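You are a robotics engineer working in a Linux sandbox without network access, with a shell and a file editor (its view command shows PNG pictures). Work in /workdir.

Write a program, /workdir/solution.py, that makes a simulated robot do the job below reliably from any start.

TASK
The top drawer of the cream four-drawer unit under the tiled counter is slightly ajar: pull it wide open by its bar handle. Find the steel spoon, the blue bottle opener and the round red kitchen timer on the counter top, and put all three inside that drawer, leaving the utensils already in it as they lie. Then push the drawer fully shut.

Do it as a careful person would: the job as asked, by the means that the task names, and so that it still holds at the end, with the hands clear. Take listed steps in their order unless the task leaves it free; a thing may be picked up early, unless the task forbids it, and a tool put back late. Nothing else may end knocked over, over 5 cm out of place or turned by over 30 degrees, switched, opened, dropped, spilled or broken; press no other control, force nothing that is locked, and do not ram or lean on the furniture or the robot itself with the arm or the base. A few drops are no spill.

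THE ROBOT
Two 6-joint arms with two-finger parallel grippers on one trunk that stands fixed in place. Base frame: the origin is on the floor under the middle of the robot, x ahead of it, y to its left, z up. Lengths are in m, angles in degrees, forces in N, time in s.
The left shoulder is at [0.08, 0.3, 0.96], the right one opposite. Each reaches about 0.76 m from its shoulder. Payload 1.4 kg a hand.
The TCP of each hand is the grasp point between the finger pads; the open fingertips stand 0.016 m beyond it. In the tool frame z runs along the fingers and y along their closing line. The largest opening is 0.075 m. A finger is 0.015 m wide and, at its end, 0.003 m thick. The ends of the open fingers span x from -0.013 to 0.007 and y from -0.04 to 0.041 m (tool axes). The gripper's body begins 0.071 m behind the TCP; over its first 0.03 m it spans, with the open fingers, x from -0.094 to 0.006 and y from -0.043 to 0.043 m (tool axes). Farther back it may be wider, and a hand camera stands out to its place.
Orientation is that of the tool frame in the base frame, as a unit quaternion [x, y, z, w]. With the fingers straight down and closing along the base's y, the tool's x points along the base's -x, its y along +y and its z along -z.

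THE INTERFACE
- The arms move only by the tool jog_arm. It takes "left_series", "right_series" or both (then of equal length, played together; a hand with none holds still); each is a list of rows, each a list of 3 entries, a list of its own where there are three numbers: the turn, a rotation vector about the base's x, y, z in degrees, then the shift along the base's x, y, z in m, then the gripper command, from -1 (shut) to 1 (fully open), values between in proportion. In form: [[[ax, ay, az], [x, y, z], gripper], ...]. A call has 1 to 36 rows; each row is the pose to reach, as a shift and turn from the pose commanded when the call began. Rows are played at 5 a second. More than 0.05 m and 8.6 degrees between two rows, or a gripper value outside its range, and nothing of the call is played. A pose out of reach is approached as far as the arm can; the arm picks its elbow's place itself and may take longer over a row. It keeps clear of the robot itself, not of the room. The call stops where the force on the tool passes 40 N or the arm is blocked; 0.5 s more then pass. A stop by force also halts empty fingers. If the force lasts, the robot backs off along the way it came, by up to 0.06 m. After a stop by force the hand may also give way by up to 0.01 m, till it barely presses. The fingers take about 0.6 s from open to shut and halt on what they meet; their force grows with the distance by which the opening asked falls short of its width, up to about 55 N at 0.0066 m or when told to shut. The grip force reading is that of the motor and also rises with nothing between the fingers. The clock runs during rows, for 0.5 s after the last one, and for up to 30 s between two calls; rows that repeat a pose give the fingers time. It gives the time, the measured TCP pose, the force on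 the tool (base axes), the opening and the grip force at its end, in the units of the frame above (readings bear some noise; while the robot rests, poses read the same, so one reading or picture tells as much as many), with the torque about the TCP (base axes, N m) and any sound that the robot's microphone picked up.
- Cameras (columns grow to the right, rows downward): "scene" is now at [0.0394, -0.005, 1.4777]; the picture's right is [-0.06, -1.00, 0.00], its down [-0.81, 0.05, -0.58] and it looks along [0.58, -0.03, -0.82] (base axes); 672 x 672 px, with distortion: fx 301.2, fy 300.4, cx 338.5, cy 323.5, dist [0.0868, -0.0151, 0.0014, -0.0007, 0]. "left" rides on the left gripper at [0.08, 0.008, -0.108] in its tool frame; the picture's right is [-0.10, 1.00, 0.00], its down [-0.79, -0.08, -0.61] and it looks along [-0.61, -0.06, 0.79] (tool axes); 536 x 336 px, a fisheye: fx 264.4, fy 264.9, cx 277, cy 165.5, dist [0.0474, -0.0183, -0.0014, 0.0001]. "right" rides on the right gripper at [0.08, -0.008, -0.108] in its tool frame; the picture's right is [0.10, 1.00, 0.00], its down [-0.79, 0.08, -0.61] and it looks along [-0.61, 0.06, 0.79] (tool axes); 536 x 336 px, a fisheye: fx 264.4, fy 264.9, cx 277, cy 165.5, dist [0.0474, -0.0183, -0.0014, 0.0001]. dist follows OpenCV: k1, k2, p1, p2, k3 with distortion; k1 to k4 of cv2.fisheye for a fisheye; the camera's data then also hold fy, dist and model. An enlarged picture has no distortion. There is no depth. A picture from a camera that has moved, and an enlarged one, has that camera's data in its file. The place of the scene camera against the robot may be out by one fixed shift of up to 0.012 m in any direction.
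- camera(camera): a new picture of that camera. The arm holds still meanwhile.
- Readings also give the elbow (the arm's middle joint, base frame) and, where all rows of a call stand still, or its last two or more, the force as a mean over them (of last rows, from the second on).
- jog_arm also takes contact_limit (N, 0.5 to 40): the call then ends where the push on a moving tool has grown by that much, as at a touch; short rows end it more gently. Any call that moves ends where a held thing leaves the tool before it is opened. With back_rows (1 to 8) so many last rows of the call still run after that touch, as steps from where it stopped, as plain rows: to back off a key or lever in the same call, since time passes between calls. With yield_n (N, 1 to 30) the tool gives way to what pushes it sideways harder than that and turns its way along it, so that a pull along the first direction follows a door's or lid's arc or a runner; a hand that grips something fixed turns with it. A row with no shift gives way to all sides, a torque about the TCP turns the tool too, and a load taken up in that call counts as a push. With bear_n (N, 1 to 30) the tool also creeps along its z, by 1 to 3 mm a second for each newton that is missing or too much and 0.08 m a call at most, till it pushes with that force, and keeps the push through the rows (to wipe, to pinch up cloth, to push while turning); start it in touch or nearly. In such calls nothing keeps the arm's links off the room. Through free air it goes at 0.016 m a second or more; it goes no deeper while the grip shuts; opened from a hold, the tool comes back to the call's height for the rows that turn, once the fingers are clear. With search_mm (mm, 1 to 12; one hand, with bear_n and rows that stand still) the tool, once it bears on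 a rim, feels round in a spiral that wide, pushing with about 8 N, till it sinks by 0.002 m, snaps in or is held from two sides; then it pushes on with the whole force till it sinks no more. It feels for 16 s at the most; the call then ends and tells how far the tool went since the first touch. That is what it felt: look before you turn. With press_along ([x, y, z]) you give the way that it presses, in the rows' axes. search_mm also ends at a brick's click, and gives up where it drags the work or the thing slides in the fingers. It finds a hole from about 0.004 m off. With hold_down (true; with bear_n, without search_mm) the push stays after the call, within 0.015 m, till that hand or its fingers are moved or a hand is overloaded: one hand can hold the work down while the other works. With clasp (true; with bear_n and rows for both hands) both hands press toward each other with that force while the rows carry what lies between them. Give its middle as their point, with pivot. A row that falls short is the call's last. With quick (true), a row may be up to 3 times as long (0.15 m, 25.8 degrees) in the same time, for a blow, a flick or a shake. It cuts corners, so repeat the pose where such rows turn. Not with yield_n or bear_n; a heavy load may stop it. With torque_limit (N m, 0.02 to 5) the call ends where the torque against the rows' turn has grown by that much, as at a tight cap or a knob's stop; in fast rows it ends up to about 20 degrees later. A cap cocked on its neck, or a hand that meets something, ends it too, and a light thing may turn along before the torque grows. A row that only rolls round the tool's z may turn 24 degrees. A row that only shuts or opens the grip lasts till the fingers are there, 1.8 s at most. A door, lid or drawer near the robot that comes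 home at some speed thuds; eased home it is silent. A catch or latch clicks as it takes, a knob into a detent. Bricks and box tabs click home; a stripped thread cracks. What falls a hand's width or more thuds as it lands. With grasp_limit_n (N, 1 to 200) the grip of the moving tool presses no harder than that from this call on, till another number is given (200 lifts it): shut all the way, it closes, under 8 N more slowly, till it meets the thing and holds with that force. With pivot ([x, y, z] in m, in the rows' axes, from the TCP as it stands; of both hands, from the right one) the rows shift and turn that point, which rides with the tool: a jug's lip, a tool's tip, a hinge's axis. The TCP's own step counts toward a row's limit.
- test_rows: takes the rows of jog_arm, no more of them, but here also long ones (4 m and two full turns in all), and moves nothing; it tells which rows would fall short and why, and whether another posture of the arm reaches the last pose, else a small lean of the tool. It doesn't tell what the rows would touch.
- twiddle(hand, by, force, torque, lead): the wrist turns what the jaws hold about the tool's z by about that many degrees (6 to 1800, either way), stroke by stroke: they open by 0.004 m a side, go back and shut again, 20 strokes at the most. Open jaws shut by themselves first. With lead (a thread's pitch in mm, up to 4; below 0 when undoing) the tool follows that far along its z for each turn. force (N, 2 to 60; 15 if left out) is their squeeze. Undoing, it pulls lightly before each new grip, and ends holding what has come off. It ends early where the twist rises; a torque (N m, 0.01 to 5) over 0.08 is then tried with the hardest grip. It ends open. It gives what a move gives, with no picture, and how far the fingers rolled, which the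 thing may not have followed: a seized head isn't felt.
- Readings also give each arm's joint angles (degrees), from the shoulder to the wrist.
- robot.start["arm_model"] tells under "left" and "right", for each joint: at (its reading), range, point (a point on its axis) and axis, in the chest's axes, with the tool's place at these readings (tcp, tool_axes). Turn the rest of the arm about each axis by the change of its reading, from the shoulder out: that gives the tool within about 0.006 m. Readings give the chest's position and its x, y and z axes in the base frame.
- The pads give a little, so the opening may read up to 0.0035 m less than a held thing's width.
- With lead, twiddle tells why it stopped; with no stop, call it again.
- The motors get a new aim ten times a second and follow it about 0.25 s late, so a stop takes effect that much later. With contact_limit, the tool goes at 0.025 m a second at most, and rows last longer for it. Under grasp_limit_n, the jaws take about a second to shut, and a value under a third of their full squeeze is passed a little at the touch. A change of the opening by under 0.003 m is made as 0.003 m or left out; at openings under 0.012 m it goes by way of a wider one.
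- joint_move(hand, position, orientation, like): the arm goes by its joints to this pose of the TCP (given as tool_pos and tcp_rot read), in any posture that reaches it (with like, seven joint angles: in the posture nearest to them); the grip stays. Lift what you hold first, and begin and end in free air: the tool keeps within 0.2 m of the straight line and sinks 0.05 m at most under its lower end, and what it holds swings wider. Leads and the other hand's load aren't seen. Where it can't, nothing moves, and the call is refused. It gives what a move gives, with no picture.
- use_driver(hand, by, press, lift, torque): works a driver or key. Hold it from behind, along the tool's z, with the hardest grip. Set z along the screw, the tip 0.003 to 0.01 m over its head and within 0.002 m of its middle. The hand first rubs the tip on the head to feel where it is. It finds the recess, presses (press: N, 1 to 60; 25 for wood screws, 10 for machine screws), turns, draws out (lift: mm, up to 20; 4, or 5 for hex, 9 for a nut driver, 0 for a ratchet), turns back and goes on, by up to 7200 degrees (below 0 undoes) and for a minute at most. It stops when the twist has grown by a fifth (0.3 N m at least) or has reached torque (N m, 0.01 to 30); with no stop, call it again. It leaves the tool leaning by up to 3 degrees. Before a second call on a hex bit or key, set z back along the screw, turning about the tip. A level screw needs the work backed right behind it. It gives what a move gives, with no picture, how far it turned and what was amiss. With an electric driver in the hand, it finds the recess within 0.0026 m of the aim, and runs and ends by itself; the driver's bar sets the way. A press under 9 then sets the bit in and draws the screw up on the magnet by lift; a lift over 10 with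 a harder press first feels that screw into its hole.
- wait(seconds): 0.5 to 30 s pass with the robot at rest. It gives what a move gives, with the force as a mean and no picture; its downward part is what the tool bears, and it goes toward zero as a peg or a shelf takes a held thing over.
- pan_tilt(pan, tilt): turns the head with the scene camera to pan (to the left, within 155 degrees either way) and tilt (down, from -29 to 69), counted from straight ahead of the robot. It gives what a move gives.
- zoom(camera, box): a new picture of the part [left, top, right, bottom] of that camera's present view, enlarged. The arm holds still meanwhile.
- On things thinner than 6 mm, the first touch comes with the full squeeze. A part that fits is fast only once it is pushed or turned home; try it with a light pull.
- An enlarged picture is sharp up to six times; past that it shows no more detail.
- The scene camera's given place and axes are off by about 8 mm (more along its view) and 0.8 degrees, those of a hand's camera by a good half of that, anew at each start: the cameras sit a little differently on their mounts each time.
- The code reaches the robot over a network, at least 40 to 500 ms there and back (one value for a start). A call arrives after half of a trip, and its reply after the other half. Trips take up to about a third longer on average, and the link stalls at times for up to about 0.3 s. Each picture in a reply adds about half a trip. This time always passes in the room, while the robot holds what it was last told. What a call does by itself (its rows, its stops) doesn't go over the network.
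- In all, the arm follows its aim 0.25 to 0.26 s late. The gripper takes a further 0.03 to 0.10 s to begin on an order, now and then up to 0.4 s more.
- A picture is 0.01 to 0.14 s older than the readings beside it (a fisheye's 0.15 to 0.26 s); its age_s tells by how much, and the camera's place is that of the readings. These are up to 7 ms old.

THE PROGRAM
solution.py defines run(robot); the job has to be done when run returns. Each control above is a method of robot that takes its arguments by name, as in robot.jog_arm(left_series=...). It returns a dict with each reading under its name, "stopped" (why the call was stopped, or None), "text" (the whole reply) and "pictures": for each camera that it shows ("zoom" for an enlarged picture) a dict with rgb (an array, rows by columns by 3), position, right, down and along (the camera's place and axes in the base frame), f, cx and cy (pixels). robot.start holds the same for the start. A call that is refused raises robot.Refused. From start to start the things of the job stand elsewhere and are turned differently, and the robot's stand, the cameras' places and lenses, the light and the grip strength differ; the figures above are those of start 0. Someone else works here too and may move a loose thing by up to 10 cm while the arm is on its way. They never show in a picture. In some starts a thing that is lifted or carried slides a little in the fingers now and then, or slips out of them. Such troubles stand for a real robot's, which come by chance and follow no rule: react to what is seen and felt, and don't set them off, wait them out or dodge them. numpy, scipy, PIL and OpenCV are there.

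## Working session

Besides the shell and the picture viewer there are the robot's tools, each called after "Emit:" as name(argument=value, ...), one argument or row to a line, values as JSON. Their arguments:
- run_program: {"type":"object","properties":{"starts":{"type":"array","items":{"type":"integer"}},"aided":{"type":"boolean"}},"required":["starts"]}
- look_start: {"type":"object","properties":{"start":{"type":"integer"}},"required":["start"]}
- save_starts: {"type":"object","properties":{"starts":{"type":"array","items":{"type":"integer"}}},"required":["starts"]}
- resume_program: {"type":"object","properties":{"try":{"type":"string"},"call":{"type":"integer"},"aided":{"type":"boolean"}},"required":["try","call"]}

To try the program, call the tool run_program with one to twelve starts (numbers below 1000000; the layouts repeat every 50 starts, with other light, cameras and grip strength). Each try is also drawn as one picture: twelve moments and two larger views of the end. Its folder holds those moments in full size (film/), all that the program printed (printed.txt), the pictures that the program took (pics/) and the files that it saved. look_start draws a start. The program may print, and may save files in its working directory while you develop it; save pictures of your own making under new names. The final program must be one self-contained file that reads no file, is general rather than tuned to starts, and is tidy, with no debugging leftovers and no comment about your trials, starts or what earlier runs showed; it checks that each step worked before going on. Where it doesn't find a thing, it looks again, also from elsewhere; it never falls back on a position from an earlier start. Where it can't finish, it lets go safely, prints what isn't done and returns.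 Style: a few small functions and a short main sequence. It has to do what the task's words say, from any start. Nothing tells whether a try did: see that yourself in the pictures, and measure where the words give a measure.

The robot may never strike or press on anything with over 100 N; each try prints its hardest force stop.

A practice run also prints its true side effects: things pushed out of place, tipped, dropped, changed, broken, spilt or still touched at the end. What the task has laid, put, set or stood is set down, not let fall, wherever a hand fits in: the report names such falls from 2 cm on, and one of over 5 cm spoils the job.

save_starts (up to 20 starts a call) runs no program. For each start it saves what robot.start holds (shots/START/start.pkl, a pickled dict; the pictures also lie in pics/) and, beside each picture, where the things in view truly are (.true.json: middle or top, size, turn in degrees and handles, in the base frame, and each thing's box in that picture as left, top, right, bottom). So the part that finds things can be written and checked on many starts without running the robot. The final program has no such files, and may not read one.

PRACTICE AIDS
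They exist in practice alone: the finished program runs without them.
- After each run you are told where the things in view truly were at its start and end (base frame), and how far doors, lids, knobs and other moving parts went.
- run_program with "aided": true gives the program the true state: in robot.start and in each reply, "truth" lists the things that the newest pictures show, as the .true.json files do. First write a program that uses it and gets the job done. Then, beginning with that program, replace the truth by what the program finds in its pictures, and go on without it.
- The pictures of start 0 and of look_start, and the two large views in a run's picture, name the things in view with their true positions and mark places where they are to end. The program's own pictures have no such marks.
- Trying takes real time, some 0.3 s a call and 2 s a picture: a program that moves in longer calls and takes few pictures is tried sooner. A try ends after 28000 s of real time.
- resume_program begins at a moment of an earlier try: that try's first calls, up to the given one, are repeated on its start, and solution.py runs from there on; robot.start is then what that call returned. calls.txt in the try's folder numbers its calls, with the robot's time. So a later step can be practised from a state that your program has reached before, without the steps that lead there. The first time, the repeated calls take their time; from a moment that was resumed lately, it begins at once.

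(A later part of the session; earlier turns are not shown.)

```bash
cd /workdir && cat build.sh && wc -l dev/*.py && cat dev/a_core.py dev/b_cam.py
```

```text
#!/bin/bash
cd /workdir
if [ "$1" = final ]; then cat dev/a_core.py dev/b_cam.py dev/c_plan.py dev/d_arm.py dev/e_job.py | grep -v '# dbg$' > solution.py
else cat dev/a_core.py dev/b_cam.py dev/c_plan.py dev/d_arm.py dev/e_job.py dev/z_dbg.py > solution.py; fi
python -c "import ast;ast.parse(open('solution.py').read())"; wc -l solution.py
   318 dev/a_core.py
   173 dev/b_cam.py
   237 dev/c_plan.py
   152 dev/d_arm.py
   366 dev/e_job.py
    11 dev/ed.py
    28 dev/exp1.py
    10 dev/exp10.py
     7 dev/exp11.py
    12 dev/exp12.py
    33 dev/exp2.py
    10 dev/exp3.py
    92 dev/exp4.py
    72 dev/exp5.py
    94 dev/exp6.py
    29 dev/exp7.py
    22 dev/exp8.py
    15 dev/exp9.py
    11 dev/g3.py
    19 dev/g4.py
     6 dev/g5.py
    21 dev/geo1.py
    11 dev/geo2.py
    75 dev/kin.py
    29 dev/lib.py
    28 dev/off1.py
    15 dev/res.py
    19 dev/s.py
    23 dev/show.py
    18 dev/t1.py
    34 dev/t10.py
    17 dev/t11.py
    12 dev/t12.py
    21 dev/t13.py
    28 dev/t14.py
    35 dev/t15.py
    32 dev/t16.py
    10 dev/t17.py
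    15 dev/t18.py
     9 dev/t19.py
    35 dev/t2.py
    14 dev/t20.py
    16 dev/t21.py
     6 dev/t22.py
    14 dev/t23.py
    20 dev/t3.py
    31 dev/t4.py
    14 dev/t5.py
     7 dev/t6.py
    20 dev/t7.py
    12 dev/t8.py
     8 dev/t9.py
    17 dev/truth.py
    10 dev/v.py
    11 dev/v2.py
    45 dev/z_dbg.py
  2449 total
"""Open the top drawer, put the timer, the opener and the spoon in it, and shut it again."""
from dataclasses import dataclass, replace
from itertools import combinations
from typing import Callable

import cv2
import numpy as np
from scipy import ndimage
from scipy.optimize import least_squares
from scipy.spatial.transform import Rotation

UP = np.array([0.0, 0.0, 1.0])
LEVEL_WEIGHTS = np.array([1, 1, 9])  # the height of a lying thing is known better than its place

# The arms: mounts, link lengths, joint ranges and the gripper's opening.
MOUNT = {"left": np.array([0.06, 0.3, 0.96]), "right": np.array([0.06, -0.3, 0.96])}
SHOULDER, UPPER, FORE, WRIST, HAND, CRANK = 0.02, 0.264, 0.2522, 0.0742, 0.166, 0.0445
STRAIGHT = np.radians(13.77)
STRETCH, LEAST_BEND = 0.004, np.radians(29)  # nearer to its full length, an arm reads false forces
Q_LOW = np.radians([-140, -80, 13.77, -86, -80, -115])
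Q_HIGH = np.radians([140, 115, 172, 86, 80, 115])
USUAL_OFFSETS, OFFSET_SPREAD = np.radians([[0, 0.35, 0, 2, 0, 0], [1, 0.5, 0.3, 4, 1.5, 1]])  # of true from read angles
WIDEST = 0.075

# The furniture: heights, and sizes measured from the middle of the drawer's bar.
COUNTER, FLOOR, RIM, PANEL_TOP, BAR = 0.9, 0.754, 0.82, 0.855, 0.789
BAR_SHUT, AJAR, TRAVEL, CLUTTER = 0.008, 0.05, 0.475, 0.285
PANEL, FRONT, BACK, SIDE, HALF, WALL = 0.046, 0.064, 0.554, 0.255, 0.297, 0.3


class Trouble(Exception):
    """A step did not work."""


# ---------------------------------------------------------------- geometry

def unit(v):
    return v / np.linalg.norm(v, axis=-1, keepdims=True)


def heading(yaw):
    return np.stack([np.cos(yaw), np.sin(yaw), np.zeros_like(yaw)], -1)


def grid(*axes):
    """Every combination of the given values, as one flat array for each."""
    return [a.ravel() for a in np.meshgrid(*axes, indexing="ij")]


def degrees(first, last, step):
    return np.radians(np.arange(first, last + 0.1, step))


def orient(yaw, tilt, lean):
    """Fingers down and closing across yaw, then swung towards yaw by tilt and to its left by lean."""
    angles = np.stack(np.broadcast_arrays(yaw, lean, np.pi - tilt), -1)
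    return Rotation.from_euler("ZXY", angles).as_matrix()


class Chain:
    """The geometry of an arm whose joints stand off their readings by offsets."""

    def __init__(self, mount, offsets=0):
        self.mount, self.offsets = mount, offsets

    def solve(self, p, R):
        """Joint readings for tool poses, and the reach to spare there (below 0: not reachable)."""
        x, z = R[..., 0], R[..., 2]
        w = p - HAND * z - CRANK * x - self.mount
        yaw = np.arctan2(w[..., 1], w[..., 0])
        out, left = heading(yaw), heading(yaw + np.pi / 2)
        pitch = np.arctan2((z * out).sum(-1), z[..., 2]) % (2 * np.pi)
        r = np.hypot(w[..., 0], w[..., 1]) - SHOULDER - WRIST * np.sin(pitch)
        h = w[..., 2] - WRIST * np.cos(pitch)
        span = np.hypot(r, h)
        bend = np.arccos(np.clip((span ** 2 - UPPER ** 2 - FORE ** 2) / (2 * UPPER * FORE), -1, 1))
        lift = np.arctan2(r, h) - np.arctan2(FORE * np.sin(bend), UPPER + FORE * np.cos(bend))
        level = np.cos(pitch)[..., None] * out - np.sin(pitch)[..., None] * UP
        roll = np.arctan2((np.cross(level, x) * z).sum(-1), (level * x).sum(-1))
        side = np.arcsin(np.clip((z * left).sum(-1), -1, 1))
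        q = np.stack([yaw, lift, bend + STRAIGHT, pitch - lift - bend - STRAIGHT, side, roll], -1) - self.offsets
        room = np.minimum(q - Q_LOW, Q_HIGH - q).min(-1)
        return q, np.minimum(UPPER + FORE - span - STRETCH, 0.1 * room)

    def forward(self, q):
        """Tool poses for joint readings, and points along the arm's links."""
        yaw, lift, elbow, wrist, side, roll = np.moveaxis((q + self.offsets)[..., None], -2, 0)
        out, left = heading(yaw[..., 0]), heading(yaw[..., 0] + np.pi / 2)

        def way(pitch):
            return np.sin(pitch) * out + np.cos(pitch) * UP

        pitch = lift + elbow + wrist
        a = self.mount + SHOULDER * out
        b = a + UPPER * way(lift)
        c = b + FORE * way(lift + elbow - STRAIGHT)
        d = c + WRIST * way(pitch)
        z, level = np.cos(side) * way(pitch) + np.sin(side) * left, way(pitch + np.pi / 2)
        x = np.cos(roll) * level + np.sin(roll) * np.cross(z, level)
        links = np.stack([b, (2 * b + c) / 3, (b + 2 * c) / 3, c, d, d - 0.055 * level], -2)
        return d + HAND * z + CRANK * x, np.stack([x, np.cross(z, x), z], -1), links


def hand_balls(width, tips=False):
    """The gripper, with or without its fingertips, as balls (x, y, z, radius) in the tool frame."""
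    half = width / 2
    finger = [(-0.002, half + 0.002, 0.009, 0.008)] * tips + [
              (-0.002, half + 0.004, -0.012, 0.007), (-0.027, half + 0.004, -0.014, 0.007),
              (-0.007, half + 0.016, -0.046, 0.014), (-0.045, half + 0.016, -0.046, 0.014),
              (-0.082, half + 0.016, -0.05, 0.014), (-0.005, 0.034, -0.068, 0.012),
              (-0.083, 0.034, -0.068, 0.012)]
    body = [(-0.045, 0, -0.095, 0.036), (-0.045, 0, -0.135, 0.031), (0.015, 0, -0.115, 0.008),
            (0.045, 0, -0.115, 0.008), (0.08, 0, -0.113, 0.018)]
    return np.array(finger + [(x, -y, z, r) for x, y, z, r in finger] + body)


def tip_drop(R, width):
    """How far the lowest corner of the fingertips lies under the TCP."""
    corners = np.array(grid([-0.009, 0.005], [-width / 2 - 0.002, width / 2 + 0.002], [0.016]))
    return -(R[..., 2, :] @ corners).min(-1)


# ---------------------------------------------------------------- shapes

def ring(middle, a, b):
    turn = degrees(0, 345, 15)[:, None]
    return middle + np.cos(turn) * a + np.sin(turn) * b


def rod(shade, *sections):
    """Convex parts between oval sections (x, z, half width, half height), each with the shade it is drawn in."""
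    rings = [ring([x, 0, z], [0, wide, 0], [0, 0, high]) for x, z, wide, high in sections]
    return [(np.r_[a, b], shade) for a, b in zip(rings, rings[1:])]


def drum(shade, *sections):
    return [(np.concatenate([ring([0, 0, z], [r, 0, 0], [0, r, 0]) for z, r in sections]), shade)]


def block(shade, xs, ys, zs):
    return [(np.array(grid(xs, ys, zs)).T, shade)]


def plate(shade, z, *corners):
    return [(np.array([(x, side * y, z) for x, y in corners for side in (-1, 1)]), shade)]


def fingers(width):
    """The two fingers in the tool frame."""
    sections = [(0.016, -0.001, 0.005, 0.002), (-0.011, -0.025, 0.005, 0.008), (-0.045, -0.06, 0.005, 0.022)]
    return [(np.array([(x, side * (width / 2 + y), z) for z, back, face, thick in pair
                       for x in (back, face) for y in (0, thick)]), 1)
            for side in (-1, 1) for pair in zip(sections, sections[1:])]


def placed(parts, p, R):
    return [(p + points @ R.T, shade) for points, shade in parts]


def turned(yaw):
    return Rotation.from_euler("z", yaw).as_matrix()


def red(r, g, b):
    return 4 * (r - np.maximum(g, 1.3 * b)) / (r + 20) - 0.6


def blue(r, g, b):
    return 5 * (b - r) / (b + 20) - 0.7


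def grey(r, g, b):
    return 3 - 7 * np.ptp([r, g, b], axis=0) / (np.max([r, g, b], axis=0) + 20)


def dark(r, g, b):
    return 2 - 2.5 * g / np.percentile(g, 90)


def pale(r, g, b):
    warmth = (r - b) / (r + b + 20)
    return 12 * (np.median(warmth) - warmth)


@dataclass(frozen=True, eq=False)
class Kind:
    name: str
    parts: list  # its look, from where it is gripped; parts of shade 1 are in its colour
    colour: Callable
    balls: list  # the room that it takes, as (along, height, radius)
    fit: float  # the least fit at which it counts as seen
    width: float = 0  # between the fingers
    opening: float = 0
    grip_height: float = 0


SPOON = Kind(
    "spoon",
    rod(1, (-0.093, 0.001, 0.003, 0.001), (-0.088, 0.001, 0.007, 0.001), (-0.078, 0.002, 0.008, 0.001),
        (-0.038, 0.009, 0.0055, 0.001), (0, 0.0145, 0.0035, 0.001), (0.022, 0.01, 0.0035, 0.001))
    + [(np.r_[ring([0.049, 0, 0.009], [0.028, 0, 0], [0, 0.018, 0]),
              ring([0.049, 0, 0.002], [0.014, 0, 0], [0, 0.009, 0])], 1)],
    grey, [(-0.084, 0.008, 0.009), (-0.063, 0.008, 0.009), (-0.042, 0.008, 0.008), (-0.021, 0.008, 0.008),
           (0, 0.008, 0.008), (0.019, 0.008, 0.008), (0.038, 0.008, 0.017), (0.06, 0.008, 0.018)],
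    fit=0.36, width=0.007, opening=0.034, grip_height=0.012)
OPENER = Kind(
    "bottle opener",
    plate(2, 0.005, (0.031, 0.008), (0.04, 0.02), (0.066, 0.02), (0.072, 0.014))
    + plate(0, 0.005, (0.039, 0.006), (0.044, 0.014), (0.064, 0.013))
    + rod(2, (0.017, 0.008, 0.006, 0.006), (0.032, 0.007, 0.004, 0.004))
    + rod(1, (-0.068, 0.012, 0.005, 0.005), (-0.058, 0.012, 0.0105, 0.0105), (-0.04, 0.011, 0.011, 0.011),
          (0.017, 0.008, 0.007, 0.007)),
    blue, [(-0.058, 0.011, 0.011), (-0.038, 0.011, 0.012), (-0.018, 0.011, 0.011), (0, 0.011, 0.01),
           (0.022, 0.009, 0.009), (0.051, 0.006, 0.022)],
    fit=0.15, width=0.017, opening=0.042, grip_height=0.01)
TIMER = Kind(
    "timer", drum(2, (0, 0.031), (0.049, 0.03)) + drum(1, (0.049, 0.03), (0.057, 0.028), (0.062, 0.02)),
    red, [(0, 0.031, 0.033)], fit=0.2, width=0.062, opening=WIDEST, grip_height=0.024)
CUP = Kind(
    "measuring cup",
    drum(1, (0, 0.035), (0.052, 0.039)) + drum(3, (0.052, 0.039)) + plate(2, 0.05, (0.04, 0.008), (0.12, 0.01)),
    None, [(0, 0.038, 0.04), (0.055, 0.048, 0.011), (0.075, 0.048, 0.011), (0.095, 0.048, 0.011), (0.113, 0.048, 0.011)],
    fit=0.3)
WANTED = SPOON, OPENER, TIMER
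HANDLE = (placed(rod(1, (-0.096, 0, 0.006, 0.006), (0.096, 0, 0.006, 0.006)), 0, turned(np.pi / 2))
          + block(1, [0, PANEL], [-0.083, -0.077], [-0.003, 0.003]) + block(1, [0, PANEL], [0.077, 0.083], [-0.003, 0.003]))
DRAWER = (block(2, [PANEL, FRONT], [-HALF, HALF], [PANEL_TOP - BAR]) + block(3, [PANEL], [-HALF, HALF], [-0.069, 0.066])
          + block(2, [PANEL], [-0.258, 0.258], [-0.032, 0.031]) + HANDLE)


# ---------------------------------------------------------------- the room

@dataclass
class Thing:
    kind: Kind
    at: np.ndarray  # on the surface, under where it is gripped
    yaw: float  # from its handle to its head

    @property
    def middle(self):
        return self.at + self.kind.balls[0][1] * UP

    def balls(self):
        return np.array([[*(self.at + a * heading(self.yaw) + h * UP), r] for a, h, r in self.kind.balls])

    def parts(self):
        return placed(self.kind.parts, self.at, turned(self.yaw))


class Kitchen:
    """The furniture's frame: u into the counter from its edge, v to the left from the drawer's middle."""
    CELL = 0.002

    def __init__(self, origin, yaw, out):
        self.origin, self.yaw, self.out = origin, yaw, out
        self.u, self.v = heading(yaw), heading(yaw + np.pi / 2)
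        self.things = {}
        self.free = None  # over the drawer's floor: the distance to the flat utensils in it

    def point(self, u, v, z):
        return self.origin + np.multiply.outer(u, self.u) + np.multiply.outer(v, self.v) + np.multiply.outer(z, UP)

    def local(self, p):
        return (p - self.origin) @ np.stack([self.u, self.v, UP], -1)

    @property
    def bar_u(self):
        return BAR_SHUT - self.out

    def enter(self, thing):
        if thing:
            self.things[thing.kind] = thing

    def missing(self, kinds):
        return [kind for kind in kinds if kind not in self.things]

    def on_counter(self, kind):
        return kind in self.things and self.things[kind].at[2] > RIM

    def free_floor(self, p):
        """The distance from points, seen from above, to what lies in the drawer."""
        u, v, _ = np.moveaxis(self.local(p), -1, 0)
        rows = np.clip(((u - self.bar_u - FRONT) / self.CELL).astype(int), 0, self.free.shape[0] - 1)
        cols = np.clip(((v + SIDE) / self.CELL).astype(int), 0, self.free.shape[1] - 1)
        return self.free[rows, cols]

    def distance(self, p, out=None, ignore=None):
        """The distance from points to the furniture, the loose things and the robot's own stand."""
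        u, v, z = np.moveaxis(self.local(p).astype(np.float32), -1, 0)
        x, y = p[..., 0], np.abs(p[..., 1])
        inside = u - BAR_SHUT + (self.out if out is None else out)
        wide = np.abs(v)
        clutter = max([CLUTTER] + [self.local(thing.at)[0] + 0.045 for thing in self.things.values()])

        def box(*gaps):
            worst = np.maximum.reduce(gaps)
            return np.where(worst < 0, worst, np.sqrt(sum(np.maximum(g, 0) ** 2 for g in gaps)))

        found = [box(-u, z - COUNTER, COUNTER - 0.038 - z), box(BAR_SHUT + PANEL - u, z - COUNTER),
                 box(clutter - u, z - COUNTER - 0.045), WALL - v - 0.08 * (z > COUNTER + 0.04),
                 box(PANEL - inside, inside - FRONT, wide - HALF, z - PANEL_TOP, FLOOR - 0.04 - z),
                 box(FRONT - inside, np.abs(wide - SIDE - 0.007) - 0.007, z - RIM, FLOOR - 0.04 - z),
                 box(FRONT - inside, wide - SIDE, z - FLOOR, FLOOR - 0.04 - z),
                 box(x - 0.155, y - 0.4, z - 0.895, 0.86 - z), np.hypot(x + 0.03, y) - 0.11]
        if self.free is not None:
            found.append(box(self.free_floor(p), z - FLOOR - 0.026, FRONT - inside, wide - SIDE))
        for kind, thing in self.things.items():
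            if kind is not ignore:
                found += [np.linalg.norm(p - ball[:3], axis=-1) - ball[3] for ball in thing.balls()]
        return np.minimum.reduce(found)

    def clearance(self, arm, q, balls, **options):
        """How far the arm, with these balls on its tool, keeps from everything at joint angles q."""
        p, R, links = arm.forward(q)
        points = np.concatenate([p[..., None, :] + balls[:, :3] @ np.swapaxes(R, -1, -2), links], -2)
        radii = np.r_[balls[:, 3], np.full(links.shape[-2], 0.04)]
        return (self.distance(points, **options) - radii).min(-1)


# ---------------------------------------------------------------- pictures

def project(pic, points):
    """Pixels (column, row) of points in the base frame."""
    d = points - pic["position"]
    x, y, z = d @ pic["right"], d @ pic["down"], d @ pic["along"]
    k = pic.get("dist")
    if pic.get("model") == "fisheye":
        angle = np.arctan2(np.hypot(x, y), z)
        scale = angle * np.polyval([*k[3::-1], 1], angle ** 2) / (np.hypot(x, y) + 1e-12)
    else:
        z = np.maximum(z, 1e-3)
        scale = (1 if k is None else np.polyval([k[1], k[0], 1], np.minimum((x * x + y * y) / z ** 2, 3))) / z
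    return np.stack([pic["cx"] + pic["f"] * x * scale, pic["cy"] + pic.get("fy", pic["f"]) * y * scale], -1)


def enlarge(robot, view, points):
    """An enlarged picture of the part of the scene camera's view that holds these points."""
    pixels = project(view, points)
    size = view["rgb"].shape[0]
    half = min(np.ptp(pixels, axis=0).max() / 2 + 4, size / 2)
    middle = np.clip((pixels.min(0) + pixels.max(0)) / 2, half, size - half)
    return robot.zoom(camera="scene", box=[int(a) for a in (*(middle - half), *(middle + half))])["pictures"]["zoom"]


def flatten(pic, at, axes, size, cell, border=cv2.BORDER_REPLICATE):
    """The picture as it would lie on the plane through at, so many cells to either side along its two axes."""
    a, b = (np.arange(-n, n + 1) * cell for n in size)
    pixels = project(pic, at + a[None, :, None] * axes[0] + b[:, None, None] * axes[1]).astype(np.float32)
    return cv2.remap(pic["rgb"].astype(np.float32), pixels, None, cv2.INTER_LINEAR, borderMode=border)


def edges(image, faint):
    """For each pixel a vector that tells how an edge runs there, whichever of its sides is brighter."""
    image = cv2.GaussianBlur(image, (0, 0), 1)
    slope = np.atleast_3d(cv2.Sobel(image, -1, 1, 0) + 1j * cv2.Sobel(image, -1, 0, 1)) / 8
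    square = (slope ** 2).mean(-1)
    square /= np.abs(square) + faint ** 2
    return np.dstack([square.real, square.imag]).astype(np.float32)


def match(pic, shapes, at, axes, reach, cell, colour=None, pull=0):
    """Slide the drawing of each shape over the picture, along a plane through at; pull favours small shifts.

    Returns the best fit (0 to 1), the index of its shape and the shift that it took.
    """
    eye, axes = pic["position"], np.array(axes)
    normal = np.cross(*axes)

    def on_plane(points):
        return (eye + (points - eye) * ((at - eye) @ normal / ((points - eye) @ normal))[:, None] - at) @ axes.T / cell

    outlines = [[(on_plane(points), shade) for points, shade in shape] for shape in shapes]
    half = np.max([np.abs(xy).max(0) for outline in outlines for xy, _ in outline], 0).astype(int) + 5
    steps = np.ceil(np.divide(reach, cell)).astype(int)
    flat = flatten(pic, at, axes, half + steps, cell)
    seen = edges(np.log(flat + 10), 0.02)
    tint = colour and np.clip(colour(*np.moveaxis(flat, -1, 0)), 0, 1).astype(np.float32)
    weight = 1 - pull * np.add.outer(*(np.linspace(-1, 1, 2 * n + 1) ** 2 for n in steps[::-1]))
    best = (0, 0, np.zeros(3))
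    for index, outline in enumerate(outlines):
        fine = np.zeros(6 * half[::-1] + 3, np.float32)
        for xy, shade in outline:
            cv2.fillConvexPoly(fine, cv2.convexHull(np.int32(48 * (xy + half) + 16)), shade, shift=4)
        drawing = cv2.resize(fine, None, fx=1 / 3, fy=1 / 3, interpolation=cv2.INTER_AREA)
        drawn = edges(drawing, 0.3)
        fit = cv2.matchTemplate(seen, drawn / np.linalg.norm(drawn, axis=-1).sum(), cv2.TM_CCORR)
        if colour:
            inside = cv2.resize(np.float32(fine == 1), None, fx=1 / 3, fy=1 / 3, interpolation=cv2.INTER_AREA)
            rim = cv2.dilate(inside, np.ones((9, 9))) - inside
            pattern = inside / inside.sum() - (colour is not grey) * rim / rim.sum()
            fit *= np.maximum(cv2.matchTemplate(tint, pattern, cv2.TM_CCORR), 0)
        _, score, _, place = cv2.minMaxLoc(fit * weight)
        if score > best[0]:
            best = score, index, (place - steps) * cell @ axes
    return best


def locate(pic, parts, at, reach, colour=None, depths=(0,), turns=(-0.08, 0, 0.08)):
    """Fit a shape close to where it is expected. Returns the fit, and how far off its point at is seen."""
    ray = unit(at - pic["position"])
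    right = unit(np.cross(pic["down"], ray))
    axes = np.array([right, np.cross(ray, right), ray])
    moves = np.array(grid(turns, [0], turns, depths)).T
    centred = placed(parts, -at, np.eye(3))
    shapes = [placed(centred, at + move[3] * ray, Rotation.from_rotvec(move[:3] @ axes).as_matrix()) for move in moves]
    fit, index, shift = match(pic, shapes, at, axes[:2], (reach, reach), 0.001, colour, pull=0.3)
    return fit, shift * (1 + moves[index, 3] / np.linalg.norm(at - pic["position"])) + moves[index, 3] * ray


def carried(pic, p, R):
    """The picture with its camera turned by R and then shifted by p."""
    return {**pic, **{axis: R @ pic[axis] for axis in ("right", "down", "along")}, "position": p + R @ pic["position"]}


def find_fingers(pic, width):
    """How well a hand's picture, in the tool frame, shows the fingers, and how far off it shows them."""
    shift = np.zeros(3)
    for reach in (0.02, 0.006, 0.003):
        fit, change = locate(pic, placed(fingers(width), shift, np.eye(3)), shift + [0, 0, 0.016], reach, dark,
                             np.linspace(-reach, reach, 9), [0])
        shift += change
    return fit, shift


def find_counter(view):
    """The frame of the counter, from its bright top's front edge and the place where that ends on the left."""
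    def steps(yaw):
        axes = heading(yaw), heading(yaw + np.pi / 2)
        flat = flatten(view, COUNTER * UP, axes, (200, 200), 0.005, cv2.BORDER_CONSTANT)
        light = np.log(flat.min(-1) + 10)
        step = np.minimum(light[:, 5:], light[:, 3:-2]) - np.maximum(light[:, 2:-3], light[:, :-5])
        bright = flat[:, 5:, 1] > 0.7 * np.percentile(view["rgb"][..., 1], 90)
        return (np.clip(step, 0, 0.4) * bright * (flat[:, :-5, 1] > 0))[:, 250:]

    yaw = max(degrees(-80, 30, 1), key=lambda a: steps(a).sum(0).max())
    yaw = max(yaw + degrees(-1, 1, 0.2), key=lambda a: steps(a).sum(0).max())
    step = steps(yaw)
    edge = step.sum(0).argmax()
    along = step[:, edge - 1:edge + 2].max(1) - 0.15
    end = (np.cumsum(along) - np.minimum.accumulate(np.cumsum(along))).argmax()
    return Kitchen(0.005 * ((edge + 51.5) * heading(yaw) + (end - 200) * heading(yaw + np.pi / 2))
                   - WALL * heading(yaw + np.pi / 2), yaw, AJAR)


def find_bar(pic, kitchen, parts, outs, slack):
    """The middle of the drawer's bar as (u, v, z), sought near these extensions and slack to either side, or None."""
    def fit_near(bar, reach, cell):
        fit, _, shift = match(pic, [placed(parts, bar, turned(kitchen.yaw))], bar, (kitchen.u, kitchen.v), reach, cell)
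        return fit, bar + shift

    rough = [fit_near(kitchen.point(BAR_SHUT - out, 0, BAR), (0.04, slack), 0.002)[1] for out in outs]
    fit, bar = max((fit_near(bar, (0.006, 0.006), 0.001) for bar in rough), key=lambda found: found[0])
    note('bar', fit, kitchen.local(bar))  # dbg
    return kitchen.local(bar) if fit > 0.25 else None


def find_thing(pic, kitchen, thing, reach, turn=180):
    """The best fit to a thing that may be shifted by reach and turned by turn from where it is guessed, or None."""
    kind = thing.kind
    for turns, reach, cell in ((degrees(-turn, turn, 6), reach, 0.002), (degrees(-6, 6, 1.5), (0.012, 0.012), 0.001)):
        yaws = [0] if kind is TIMER else thing.yaw + turns
        shapes = [Thing(kind, thing.at, yaw).parts() for yaw in yaws]
        fit, index, shift = match(pic, shapes, thing.middle, (kitchen.u, kitchen.v), reach, cell, kind.colour)
        thing = Thing(kind, thing.at + shift, yaws[index])
    seen(kind, fit, thing, pic)  # dbg
    return thing if fit > kind.fit else None


def map_floor(pic, kitchen):
    """The distance to the nearest flat utensil, for each cell of the open drawer's floor."""
    u, v = np.meshgrid(kitchen.bar_u + np.arange(FRONT, BACK, kitchen.CELL), np.arange(-SIDE, SIDE, kitchen.CELL),
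                       indexing="ij")
    eye = kitchen.local(pic["position"])

    def sight(height):
        share = (height - FLOOR) / (eye[2] - FLOOR)
        return u + share * (eye[0] - u), v + share * (eye[1] - v)

    visible = ((np.minimum(sight(PANEL_TOP)[0], u) > kitchen.bar_u + FRONT + 0.012) & (sight(COUNTER - 0.04)[0] < -0.012)
               & (np.maximum(np.abs(sight(RIM)[1]), np.abs(v)) < SIDE - 0.016))
    light = cv2.GaussianBlur(np.log(pic["rgb"].astype(np.float32) + 20), (0, 0), 1)
    slope = np.hypot(cv2.Sobel(light, -1, 1, 0), cv2.Sobel(light, -1, 0, 1)).max(-1) / 8
    for thing in kitchen.things.values():
        for points, _ in thing.parts():
            outline = cv2.convexHull(np.int32(project(pic, points)))
            cv2.polylines(cv2.fillConvexPoly(slope, outline, 0), [outline], True, 0, thickness=15)
    pixels = project(pic, kitchen.point(u, v, FLOOR + 0.005)).astype(np.float32)
    busy = np.uint8(visible & (cv2.remap(slope, pixels, None, cv2.INTER_LINEAR) > 0.035))
    busy = ndimage.binary_fill_holes(cv2.morphologyEx(busy, cv2.MORPH_CLOSE, np.ones((5, 5))))
    labels, _ = ndimage.label(ndimage.binary_opening(ndimage.binary_erosion(busy), np.ones((6, 1))))
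    return kitchen.CELL * ndimage.distance_transform_edt((labels == 0) | (np.bincount(labels.ravel())[labels] < 40))
```

```bash
cd /workdir && cat dev/c_plan.py dev/d_arm.py
```

```text
# ---------------------------------------------------------------- planning

@dataclass
class Grasp:
    yaw: float
    tilt: float
    lean: float
    offset: np.ndarray  # from the thing's place to the TCP
    clear: float
    score: float

    @property
    def R(self):
        return orient(self.yaw, self.tilt, self.lean)


@dataclass
class Move:
    thing: Thing
    grasp: Grasp
    goal: Thing
    p: np.ndarray  # the tool's pose that sets the thing on its goal
    R: np.ndarray
    score: float


def hover_gaps(kind):
    """How far short of a grip the hand stops to look."""
    return (0.085, 0.06) if kind is TIMER else (0.065, 0.04)


def timer_grips(far):
    """Hand angles and offsets for a grip on the timer, and what speaks against each."""
    yaw, tilt, lean, height, short = grid(
        degrees(-180, 175, 5), degrees(40, 74, 2) if far else degrees(0, 44, 4), degrees(-6, 6, 6),
        np.arange(TIMER.grip_height, 0.061 if far else 0.043, 0.006), np.arange(0, 0.033, 0.008) if far else [0])
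    cost = 0.4 * (height - TIMER.grip_height) + 0.6 * np.maximum(height - 0.042, 0) + 3 * short + 0.03 * np.abs(lean)
    return yaw, tilt, lean, height[:, None] * UP - short[:, None] * heading(yaw), cost


def handle_grips(thing, far):
    """Hand angles and offsets for a grip across a handle, tips on the counter, and what speaks against each."""
    kind, axis = thing.kind, heading(thing.yaw)
    skew, most = (degrees(-24, 24, 6), 55) if far else (degrees(-12, 12, 6), 35)
    yaw, tilt, lean, slide = grid(thing.yaw + np.r_[skew, skew + np.pi], degrees(-25, 55, 5), degrees(-most, most, 5),
                                  [-0.052, -0.035, -0.018, 0, 0.016] if far else [-0.016, -0.006, 0.006])
    R = orient(yaw, tilt, lean)
    along, height = R[..., 2], tip_drop(R, kind.width + 0.01)
    offset = along * ((height - kind.grip_height) / along[:, 2])[:, None]
    offset += (slide - (offset + 0.012 * along) @ axis)[:, None] * axis
    offset[:, 2] = tip_drop(R, kind.opening)
    cost = 0.04 * lean ** 2 + 0.04 * np.abs(np.sin(yaw - thing.yaw)) + 0.3 * np.abs(slide + 0.006)
    return yaw, tilt, lean, offset, cost


def plan_grasps(kitchen, arm, thing, far=False):
    """The ways to grip a thing where it lies, best first; if far, also by its near end and at the arm's full length."""
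    kind = thing.kind
    yaw, tilt, lean, offset, cost = timer_grips(far) if kind is TIMER else handle_grips(thing, far)
    R = orient(yaw, tilt, lean)
    q, spare = arm.solve(thing.at + offset - np.reshape([0, *hover_gaps(kind)], (-1, 1, 1)) * R[..., 2], R)
    spare = spare.min(0)
    ok = np.flatnonzero(spare > (-0.012 if far else 0.002))
    clear = kitchen.clearance(arm, q[:, ok], hand_balls(kind.opening), ignore=kind).min(0)
    score = (np.minimum(clear, 0.015) + np.minimum(spare[ok], 0.015) + 2.5 * far * np.minimum(spare[ok], 0.012)
             - cost[ok] - 0.012 * (tilt[ok] - 0.15) ** 2)
    return [Grasp(yaw[i], tilt[i], lean[i], offset[i], c, s)
            for s, c, i in sorted(zip(score, clear, ok), reverse=True) if c > (-0.002 if far else 0.003)]


def room_at(kitchen, kind, at, yaw):
    """The room that a thing would have about it at each of these places, all in the drawer or all on the counter."""
    room = np.ones(len(at))
    for along, _, radius in kind.balls:
        part = at + along * heading(yaw)
        u, v, z = kitchen.local(part).T
        gaps = ([u - 0.01, CLUTTER - 0.02 - u, v + 0.58] if z[0] > RIM
                else [kitchen.free_floor(part), u - kitchen.bar_u - FRONT, SIDE - np.abs(v), -u])
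        for other in kitchen.things.values():
            if other.kind is not kind and abs(other.at[2] - z[0]) < 0.05:
                allowed = 0.006 * (other.kind in WANTED)
                gaps += [np.linalg.norm((part - ball[:3])[:, :2], axis=1) - ball[3] + allowed for ball in other.balls()]
        room = np.minimum(room, np.min(gaps, 0) - radius)
    return room


def plan_goals(kitchen, arm, thing, grasp, level):
    """Moves to well-spread free places on the drawer's floor, or near by on the counter, best first."""
    kind = thing.kind
    flip = np.pi * (np.cos(grasp.yaw - thing.yaw) < 0)
    patch = ((np.arange(kitchen.bar_u + FRONT + 0.02, 0, 0.008), np.arange(0.02 - SIDE, SIDE, 0.008)) if level == FLOOR
             else (np.arange(0.07, 0.2, 0.02), np.arange(-0.5, -0.15, 0.02)))
    u, v, yaw = grid(*patch, kitchen.yaw + degrees(0, 350, 10))
    at = kitchen.point(u, v, level)
    room = room_at(kitchen, kind, at, yaw)
    tilts, leans = (degrees(-5, 5, 5), [0.0]) if kind is TIMER else (degrees(-10, 10, 10), degrees(-24, 24, 12))
    i, tilt, lean = grid(np.flatnonzero(room > 0.005), tilts, leans)
    R = orient(yaw[i] + flip, grasp.tilt + tilt, grasp.lean + lean)
    p = at[i] + R @ (grasp.R.T @ (grasp.offset - kind.grip_height * UP)) + kind.grip_height * UP
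    p[:, 2] = np.maximum(p[:, 2], level + tip_drop(R, kind.width))
    q, spare = arm.solve(np.stack([p, p + 0.09 * UP]), R)
    spare = spare.min(0)
    score = (np.minimum(room[i], 0.022) + 0.5 * np.minimum(spare, 0.012)
             - 0.03 * np.abs(tilt) - 0.008 * np.abs(lean) - 0.02 * (grasp.lean + lean) ** 2
             - 0.1 * (level == COUNTER) * np.abs(np.linalg.norm(at[i] - arm.mount, axis=1) - 0.5))
    ok = np.flatnonzero(spare > 0.002)
    ok = ok[np.argsort(-score[ok])[:15000]]
    clear = kitchen.clearance(arm, q[:, ok], hand_balls(min(kind.width + 0.014, WIDEST)), ignore=kind).min(0)
    score[ok] += 1.5 * np.minimum(clear, 0.018)
    ok = ok[clear > min(grasp.clear, 0.004) - 0.001]
    ok = ok[np.argsort(-score[ok])]
    cells = np.stack([u / 0.02, v / 0.03, (yaw % np.pi) / 0.3 * (kind is not TIMER)], -1)[i[ok]].round()
    return [Move(thing, grasp, Thing(kind, at[i[n]], yaw[i[n]]), p[n], R[n], score[n] + grasp.score)
            for n in ok[np.sort(np.unique(cells, axis=0, return_index=True)[1])]]


def list_moves(kitchen, arm, thing, level=FLOOR):
    """The best moves for a thing, from several grasps that differ."""
    tried, moves = [], []
    for grasp in plan_grasps(kitchen, arm, thing, far=level == COUNTER):
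        key = np.array([np.cos(grasp.yaw - thing.yaw) * (thing.kind is not TIMER), grasp.tilt, grasp.lean])
        if len(tried) < 8 and len(moves) < 300 and all(np.abs(key - other).max() > 0.15 for other in tried):
            tried.append(key)
            moves += plan_goals(kitchen, arm, thing, grasp, level)[:80]
    return sorted(moves, key=lambda move: -move.score)[:150]


def plan_move(kitchen, arm, things):
    """The move to make next, chosen so that the other things find room too; None if there is none."""
    options = [moves for moves in (list_moves(kitchen, arm, thing) for thing in things) if moves]
    if not options:
        return None
    picks = np.ix_(*(range(len(moves)) for moves in options))
    balls = [np.array([move.goal.balls() for move in moves]) for moves in options]
    total = sum(np.array([move.score for move in moves])[pick] for moves, pick in zip(options, picks))
    for i, j in combinations(range(len(options)), 2):
        a, b = balls[i][:, None, :, None], balls[j][None, :, None, :]
        gap = (np.linalg.norm(a[..., :2] - b[..., :2], axis=-1) - a[..., 3] - b[..., 3]).min((2, 3))
        total = total + (np.minimum(gap, 0.018) + 3 * np.minimum(gap, 0))[picks[i], picks[j]]
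    chosen = [moves[n] for moves, n in zip(options, np.unravel_index(total.argmax(), total.shape))]
    note('packing', chosen)  # dbg
    return max(chosen, key=lambda move: min(move.grasp.clear, 0.01) - 0.002 * WANTED.index(move.thing.kind))


def plan_view(kitchen, arm, target, tilt):
    """Joint angles at which the hand, tilted about so far, has its camera on target; None if there are none."""
    yaw, tilts, gap = grid(degrees(-120, 120, 10), tilt + degrees(-10, 10, 10), np.arange(0.14, 0.33, 0.03))
    R = orient(yaw, tilts, 0)
    q, spare = arm.solve(target - gap[:, None] * R[..., 2], R)
    ok = np.flatnonzero(spare > 0.012)
    ok = ok[kitchen.clearance(arm, q[ok], hand_balls(WIDEST, tips=True)) > 0.05]
    cost = gap + 0.2 * np.abs(tilts - tilt) + 0.05 * np.abs(q[:, 4:]).sum(1)
    return q[ok[cost[ok].argmin()]] if len(ok) else None


def plan_slide(kitchen, arm, widest):
    """A grip on the bar that the arm can keep from ajar to widest, as a function from extensions to poses, or None."""
    side, along, tilt, first, last = (a[:, None] for a in grid(
        [-1, 1], [-0.04, 0, 0.04], degrees(-30, 30, 10), degrees(45, 80, 7), degrees(-10, 60, 5)))

    def pose(out, i=slice(None)):
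        lean = first[i] + (last[i] - first[i]) * np.clip(out / widest, 0, 1)
        zero = np.zeros_like(lean)
        R = orient((kitchen.yaw + side[i] * np.pi / 2 + zero).ravel(), (tilt[i] + zero).ravel(),
                   (-side[i] * lean).ravel()).reshape(*lean.shape, 3, 3)
        return kitchen.point(BAR_SHUT - out + zero, along[i] + zero, BAR + zero) + 0.004 * R[..., 2], R

    outs = np.linspace(AJAR - 0.01, widest, 9)
    q, spare = arm.solve(*pose(outs))
    clear = kitchen.clearance(arm, q, hand_balls(0.03), out=outs[:, None])
    spare, clear = spare.min(1), clear.min(1)
    score = (np.minimum(spare, 0.02) + np.minimum(clear, 0.025) - (spare < 0.003) - (clear < 0.012)
             - (0.008 * np.abs(tilt) + 0.005 * np.abs(first - last) + 0.05 * np.abs(along))[:, 0])
    best = score.argmax()
    return (lambda out: pose(np.atleast_1d(out), best)) if score[best] > -0.5 else None


def plan_opening(kitchen, arm):
    """The widest opening that keeps the drawer off its stop and off the robot's column, and the grip for it."""
    u, v, _ = kitchen.local(np.zeros(3))
    for widest in np.arange(TRAVEL - 0.015, 0.3, -0.01):
        if np.hypot(max(BAR_SHUT + PANEL - widest - u, 0), max(abs(v) - HALF, 0)) > 0.125:
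            slide = plan_slide(kitchen, arm, widest)
            if slide:
                return widest, slide
    raise Trouble("the arm cannot draw the drawer wide open from where the robot stands")


def plan_push(kitchen, arms):
    """The arm, and its pose, that best presses the shut drawer's front with its fingertips."""
    side, along, tilt, lean = grid([-1, 1], [-0.22, -0.17, 0.17], degrees(-40, 40, 10), degrees(50, 85, 7))
    R = orient(kitchen.yaw + side * np.pi / 2, tilt, -side * lean)
    p = kitchen.point(BAR_SHUT + PANEL + 0.005, along, BAR) - 0.016 * R[..., 2]
    plans = []
    for arm in arms:
        q, spare = arm.solve(p, R)
        spare = np.minimum(spare, arm.solve(p - 0.09 * kitchen.u, R)[1])
        clear = kitchen.clearance(arm, q, hand_balls(0), out=0)
        score = np.minimum(spare, 0.04) + 2 * np.minimum(clear, 0.02) + 0.03 * (R[..., 2] @ kitchen.u)
        best = score.argmax()
        plans.append((score[best], arm, p[best], R[best]))
    return max(plans, key=lambda plan: plan[0])[1:]


def plan_route(kitchen, arm, start, goal, balls, held=None):
    """Joint angles to pass on the way. A held thing is kept level, low and over the counter or the drawer."""
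    def cost(vias):
        ends = np.broadcast_to(np.stack([start, goal]), (len(vias), 2, 6))
        way = np.concatenate([ends[:, :1], vias, ends[:, 1:]], 1)
        q = way[:, :-1, None] + np.linspace(0.05, 1, 12)[:, None] * np.diff(way, axis=1)[:, :, None]
        clear = kitchen.clearance(arm, q, balls, ignore=held)
        p, R, _ = arm.forward(q)
        steps = np.linalg.norm(np.diff(p.reshape(len(p), -1, 3), axis=1, prepend=p[:, :1, 0]), axis=-1)
        each = 600 * np.maximum(0.035 - clear, 0) ** 2 + 40 * np.maximum(0.008 - clear, 0)
        if held:
            u, v, z = np.moveaxis(kitchen.local(p), -1, 0)
            beside = np.maximum(np.abs(v) - SIDE + 0.05, kitchen.bar_u + FRONT + 0.04 - u)
            each += 8 * np.clip(np.minimum(beside, 0.05 - u), 0, 0.1) + 1.5 * np.maximum(z - COUNTER, 0)
            each += 2 * np.linalg.norm(R[..., 2, :] - arm.forward(start)[1][2], axis=-1) ** 2
        each = each.reshape(steps.shape) * (steps + 0.01) / 0.3
        return each.sum(1) + 0.03 * np.linalg.norm(np.diff(way, axis=1), axis=-1).sum(1), clear.min((1, 2))

    rng = np.random.default_rng(0)
    best = start + np.array([[0.25], [0.5], [0.75]]) * (goal - start)
    if not held and cost(best[None])[1][0] > 0.035:
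        return [goal]
    for spread in np.geomspace(0.5, 0.05, 12):
        noise = rng.normal(size=(120, 3, 6)) * rng.integers(0, 2, (120, 3, 1)) + rng.normal(size=(120, 1, 6))
        vias = np.clip(best + spread * rng.uniform(0, 1, (120, 1, 1)) * noise, Q_LOW + 0.1, Q_HIGH - 0.02)
        vias[0] = best
        costs, clear = cost(vias)
        best = vias[costs.argmin()]
        clearest = clear[costs.argmin()]  # dbg
    note('route', arm.hand, held, clearest)  # dbg
    return [*best, goal]



# ---------------------------------------------------------------- moving

class Arm(Chain):
    """One arm of the robot. Its poses are true ones, as far as it is calibrated."""

    def __init__(self, robot, hand):
        super().__init__(MOUNT[hand])
        self.robot, self.hand, self.state = robot, hand, robot.start
        self.nominal = Chain(MOUNT[hand])
        self.opening = WIDEST
        self.first = self.q
        self.folded = np.radians([0 if hand == "left" else -60, -40, 120, 70, 0, 0])
        self.lens_fit, self.lens_error = 0.1, np.zeros(3)

    @property
    def reading(self):
        turn = Rotation.from_quat(self.state[self.hand + "_tcp_rot"])
        return np.array(self.state[self.hand + "_tool_pos"]), turn.as_matrix()

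    @property
    def q(self):
        return self.nominal.solve(*self.reading)[0]

    @property
    def p(self):
        return self.forward(self.q)[0]

    @property
    def R(self):
        return self.forward(self.q)[1]

    @property
    def width(self):
        return self.state[self.hand + "_width"]

    @property
    def force(self):
        return np.array(self.state[self.hand + "_contact_force"])

    def play(self, way, **limits):
        """Pass through these joint readings, one for each row; returns why it was stopped, or None."""
        way, start = np.array(way), self.q
        way += np.maximum(min(LEAST_BEND, start[2]) - way[:, 2:3], 0) * [0, -0.5, 1, -0.5, 0, 0]
        p, R, _ = self.nominal.forward(start)
        for first in range(0, len(way), 36):
            places, turns, _ = self.nominal.forward(way[first:first + 36])
            rows = [[Rotation.from_matrix(turn @ R.T).as_rotvec(degrees=True).tolist(), (place - p).tolist(),
                     2 * self.opening / WIDEST - 1] for place, turn in zip(places, turns)]
            self.state = self.robot.jog_arm(**{self.hand + "_series": rows}, **limits)
            if self.state["stopped"]:
                return self.state["stopped"]
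            p, R = places[-1], turns[-1]
        return None

    def line(self, p, R=None, step=0.025, **limits):
        turn = np.zeros(3) if R is None else Rotation.from_matrix(R @ self.R.T).as_rotvec()
        count = int(max(np.linalg.norm(p - self.p) / step, np.linalg.norm(turn) / 0.1)) + 1
        share = np.arange(1, count + 1)[:, None] / count
        way, _ = self.solve(self.p + share * (p - self.p), Rotation.from_rotvec(share * turn).as_matrix() @ self.R)
        return self.play(way, **limits)

    def settle(self, p, R, within=0.002):
        """Go to a pose close by, making up for the soft joints for as long as that brings it closer."""
        off = np.linalg.norm(p - self.p)
        for _ in range(4):
            if off < within or self.line(p, R):
                return
            before, off = off, np.linalg.norm(p - self.p)
            if off > max(0.7 * before, 0.004):
                return

    def follow(self, way, step=0.035):
        """Swing through these joint readings; returns why it was stopped, or None."""
        way = np.array([self.q, *way])
        fine = np.concatenate([np.linspace(a, b, 200) for a, b in zip(way, way[1:])])
        p, R, _ = self.forward(fine)
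        turns = Rotation.from_matrix(R[1:] @ np.swapaxes(R[:-1], 1, 2)).magnitude()
        rows = np.cumsum(np.maximum(np.linalg.norm(np.diff(p, axis=0), axis=1) / step, turns / 0.12))
        picks = np.searchsorted(rows, np.linspace(0, rows[-1], int(rows[-1]) + 2)[1:]) + 1
        return self.play(fine[np.minimum(picks, len(fine) - 1)])

    def travel(self, kitchen, goal):
        """Go round the furniture to these joint readings; after a stop, once more and slowly."""
        balls = hand_balls(self.opening, tips=True)
        if self.follow(plan_route(kitchen, self, self.q, goal, balls)):
            self.check(self.follow(plan_route(kitchen, self, self.q, goal, balls), step=0.012))

    def reach(self, kitchen, p, R):
        self.travel(kitchen, self.solve(p, R)[0])
        self.settle(p, R)

    def rest(self, kitchen):
        self.travel(kitchen, self.folded)

    def fold(self):
        """From the starting pose: rise over the counter's height, then draw back out of the view."""
        self.check(self.line(self.p + [-0.01, 0, 0.07]))
        self.check(self.follow([np.r_[self.q[0], self.folded[1:]], self.folded]))

    def check(self, stopped):
        if stopped:
            raise Trouble(f"the {self.hand} arm was stopped: {stopped}")

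    def grip(self, opening):
        self.opening = min(opening, WIDEST)
        self.play([self.q])

    def touch_down(self, lowest, force=3):
        """Let the tool creep down until it rests on something."""
        while self.p[2] > lowest:
            before = self.p[2]
            self.check(self.play([self.q] * 6, bear_n=force, press_along=[0, 0, -1]))
            note('touch', self.p[2] - before, self.force)  # dbg
            if before - self.p[2] < 0.008:
                return

    def snap(self):
        """A picture from the hand's camera, in the tool frame. The open fingers in it tell how the camera sits."""
        self.play([self.q])
        p, R = self.reading
        pic = carried(self.robot.camera(camera=self.hand)["pictures"][self.hand], -p @ R, R.T)
        if self.opening >= 0.05:
            fit, shift = find_fingers(pic, self.width)
            note('hand', self.hand, fit, shift)  # dbg
            if fit > self.lens_fit:
                self.lens_fit, self.lens_error = fit, shift
        return pic

    def posed(self, pic, q):
        """A picture that was snapped at these joint readings, in the base frame."""
        p, R, _ = self.forward(q)
        return carried(pic, p - R @ self.lens_error, R)

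    def look(self):
        return self.posed(self.snap(), self.q)

    def learn(self, q, eyes, rays, points):
        """Fit the joints' offsets and the mount so that these lines of sight, in the tool frame, meet their points."""
        def misses(x):
            chain = Chain(self.nominal.mount + x[6:], x[:6])
            p, R, _ = chain.forward(q)
            off = np.cross(((points - p)[:, None] @ R)[:, 0] - eyes, rays)
            at_first = chain.forward(self.first)[0] - self.nominal.forward(self.first)[0]
            return np.r_[off.ravel() / 0.003, (x[:6] - USUAL_OFFSETS) / OFFSET_SPREAD, at_first / [0.015, 0.015, 0.003]]

        x = np.zeros(9)
        for loss in ("linear", "cauchy"):
            x = least_squares(misses, x, loss=loss, f_scale=2, x_scale=0.01).x
        note('learn', len(q), np.degrees(x[:6]).round(1).tolist(), x[6:], 0.003 * np.linalg.norm(misses(x)[:-9].reshape(-1, 3), axis=1))  # dbg
        self.mount, self.offsets = self.nominal.mount + x[6:], x[:6]
```

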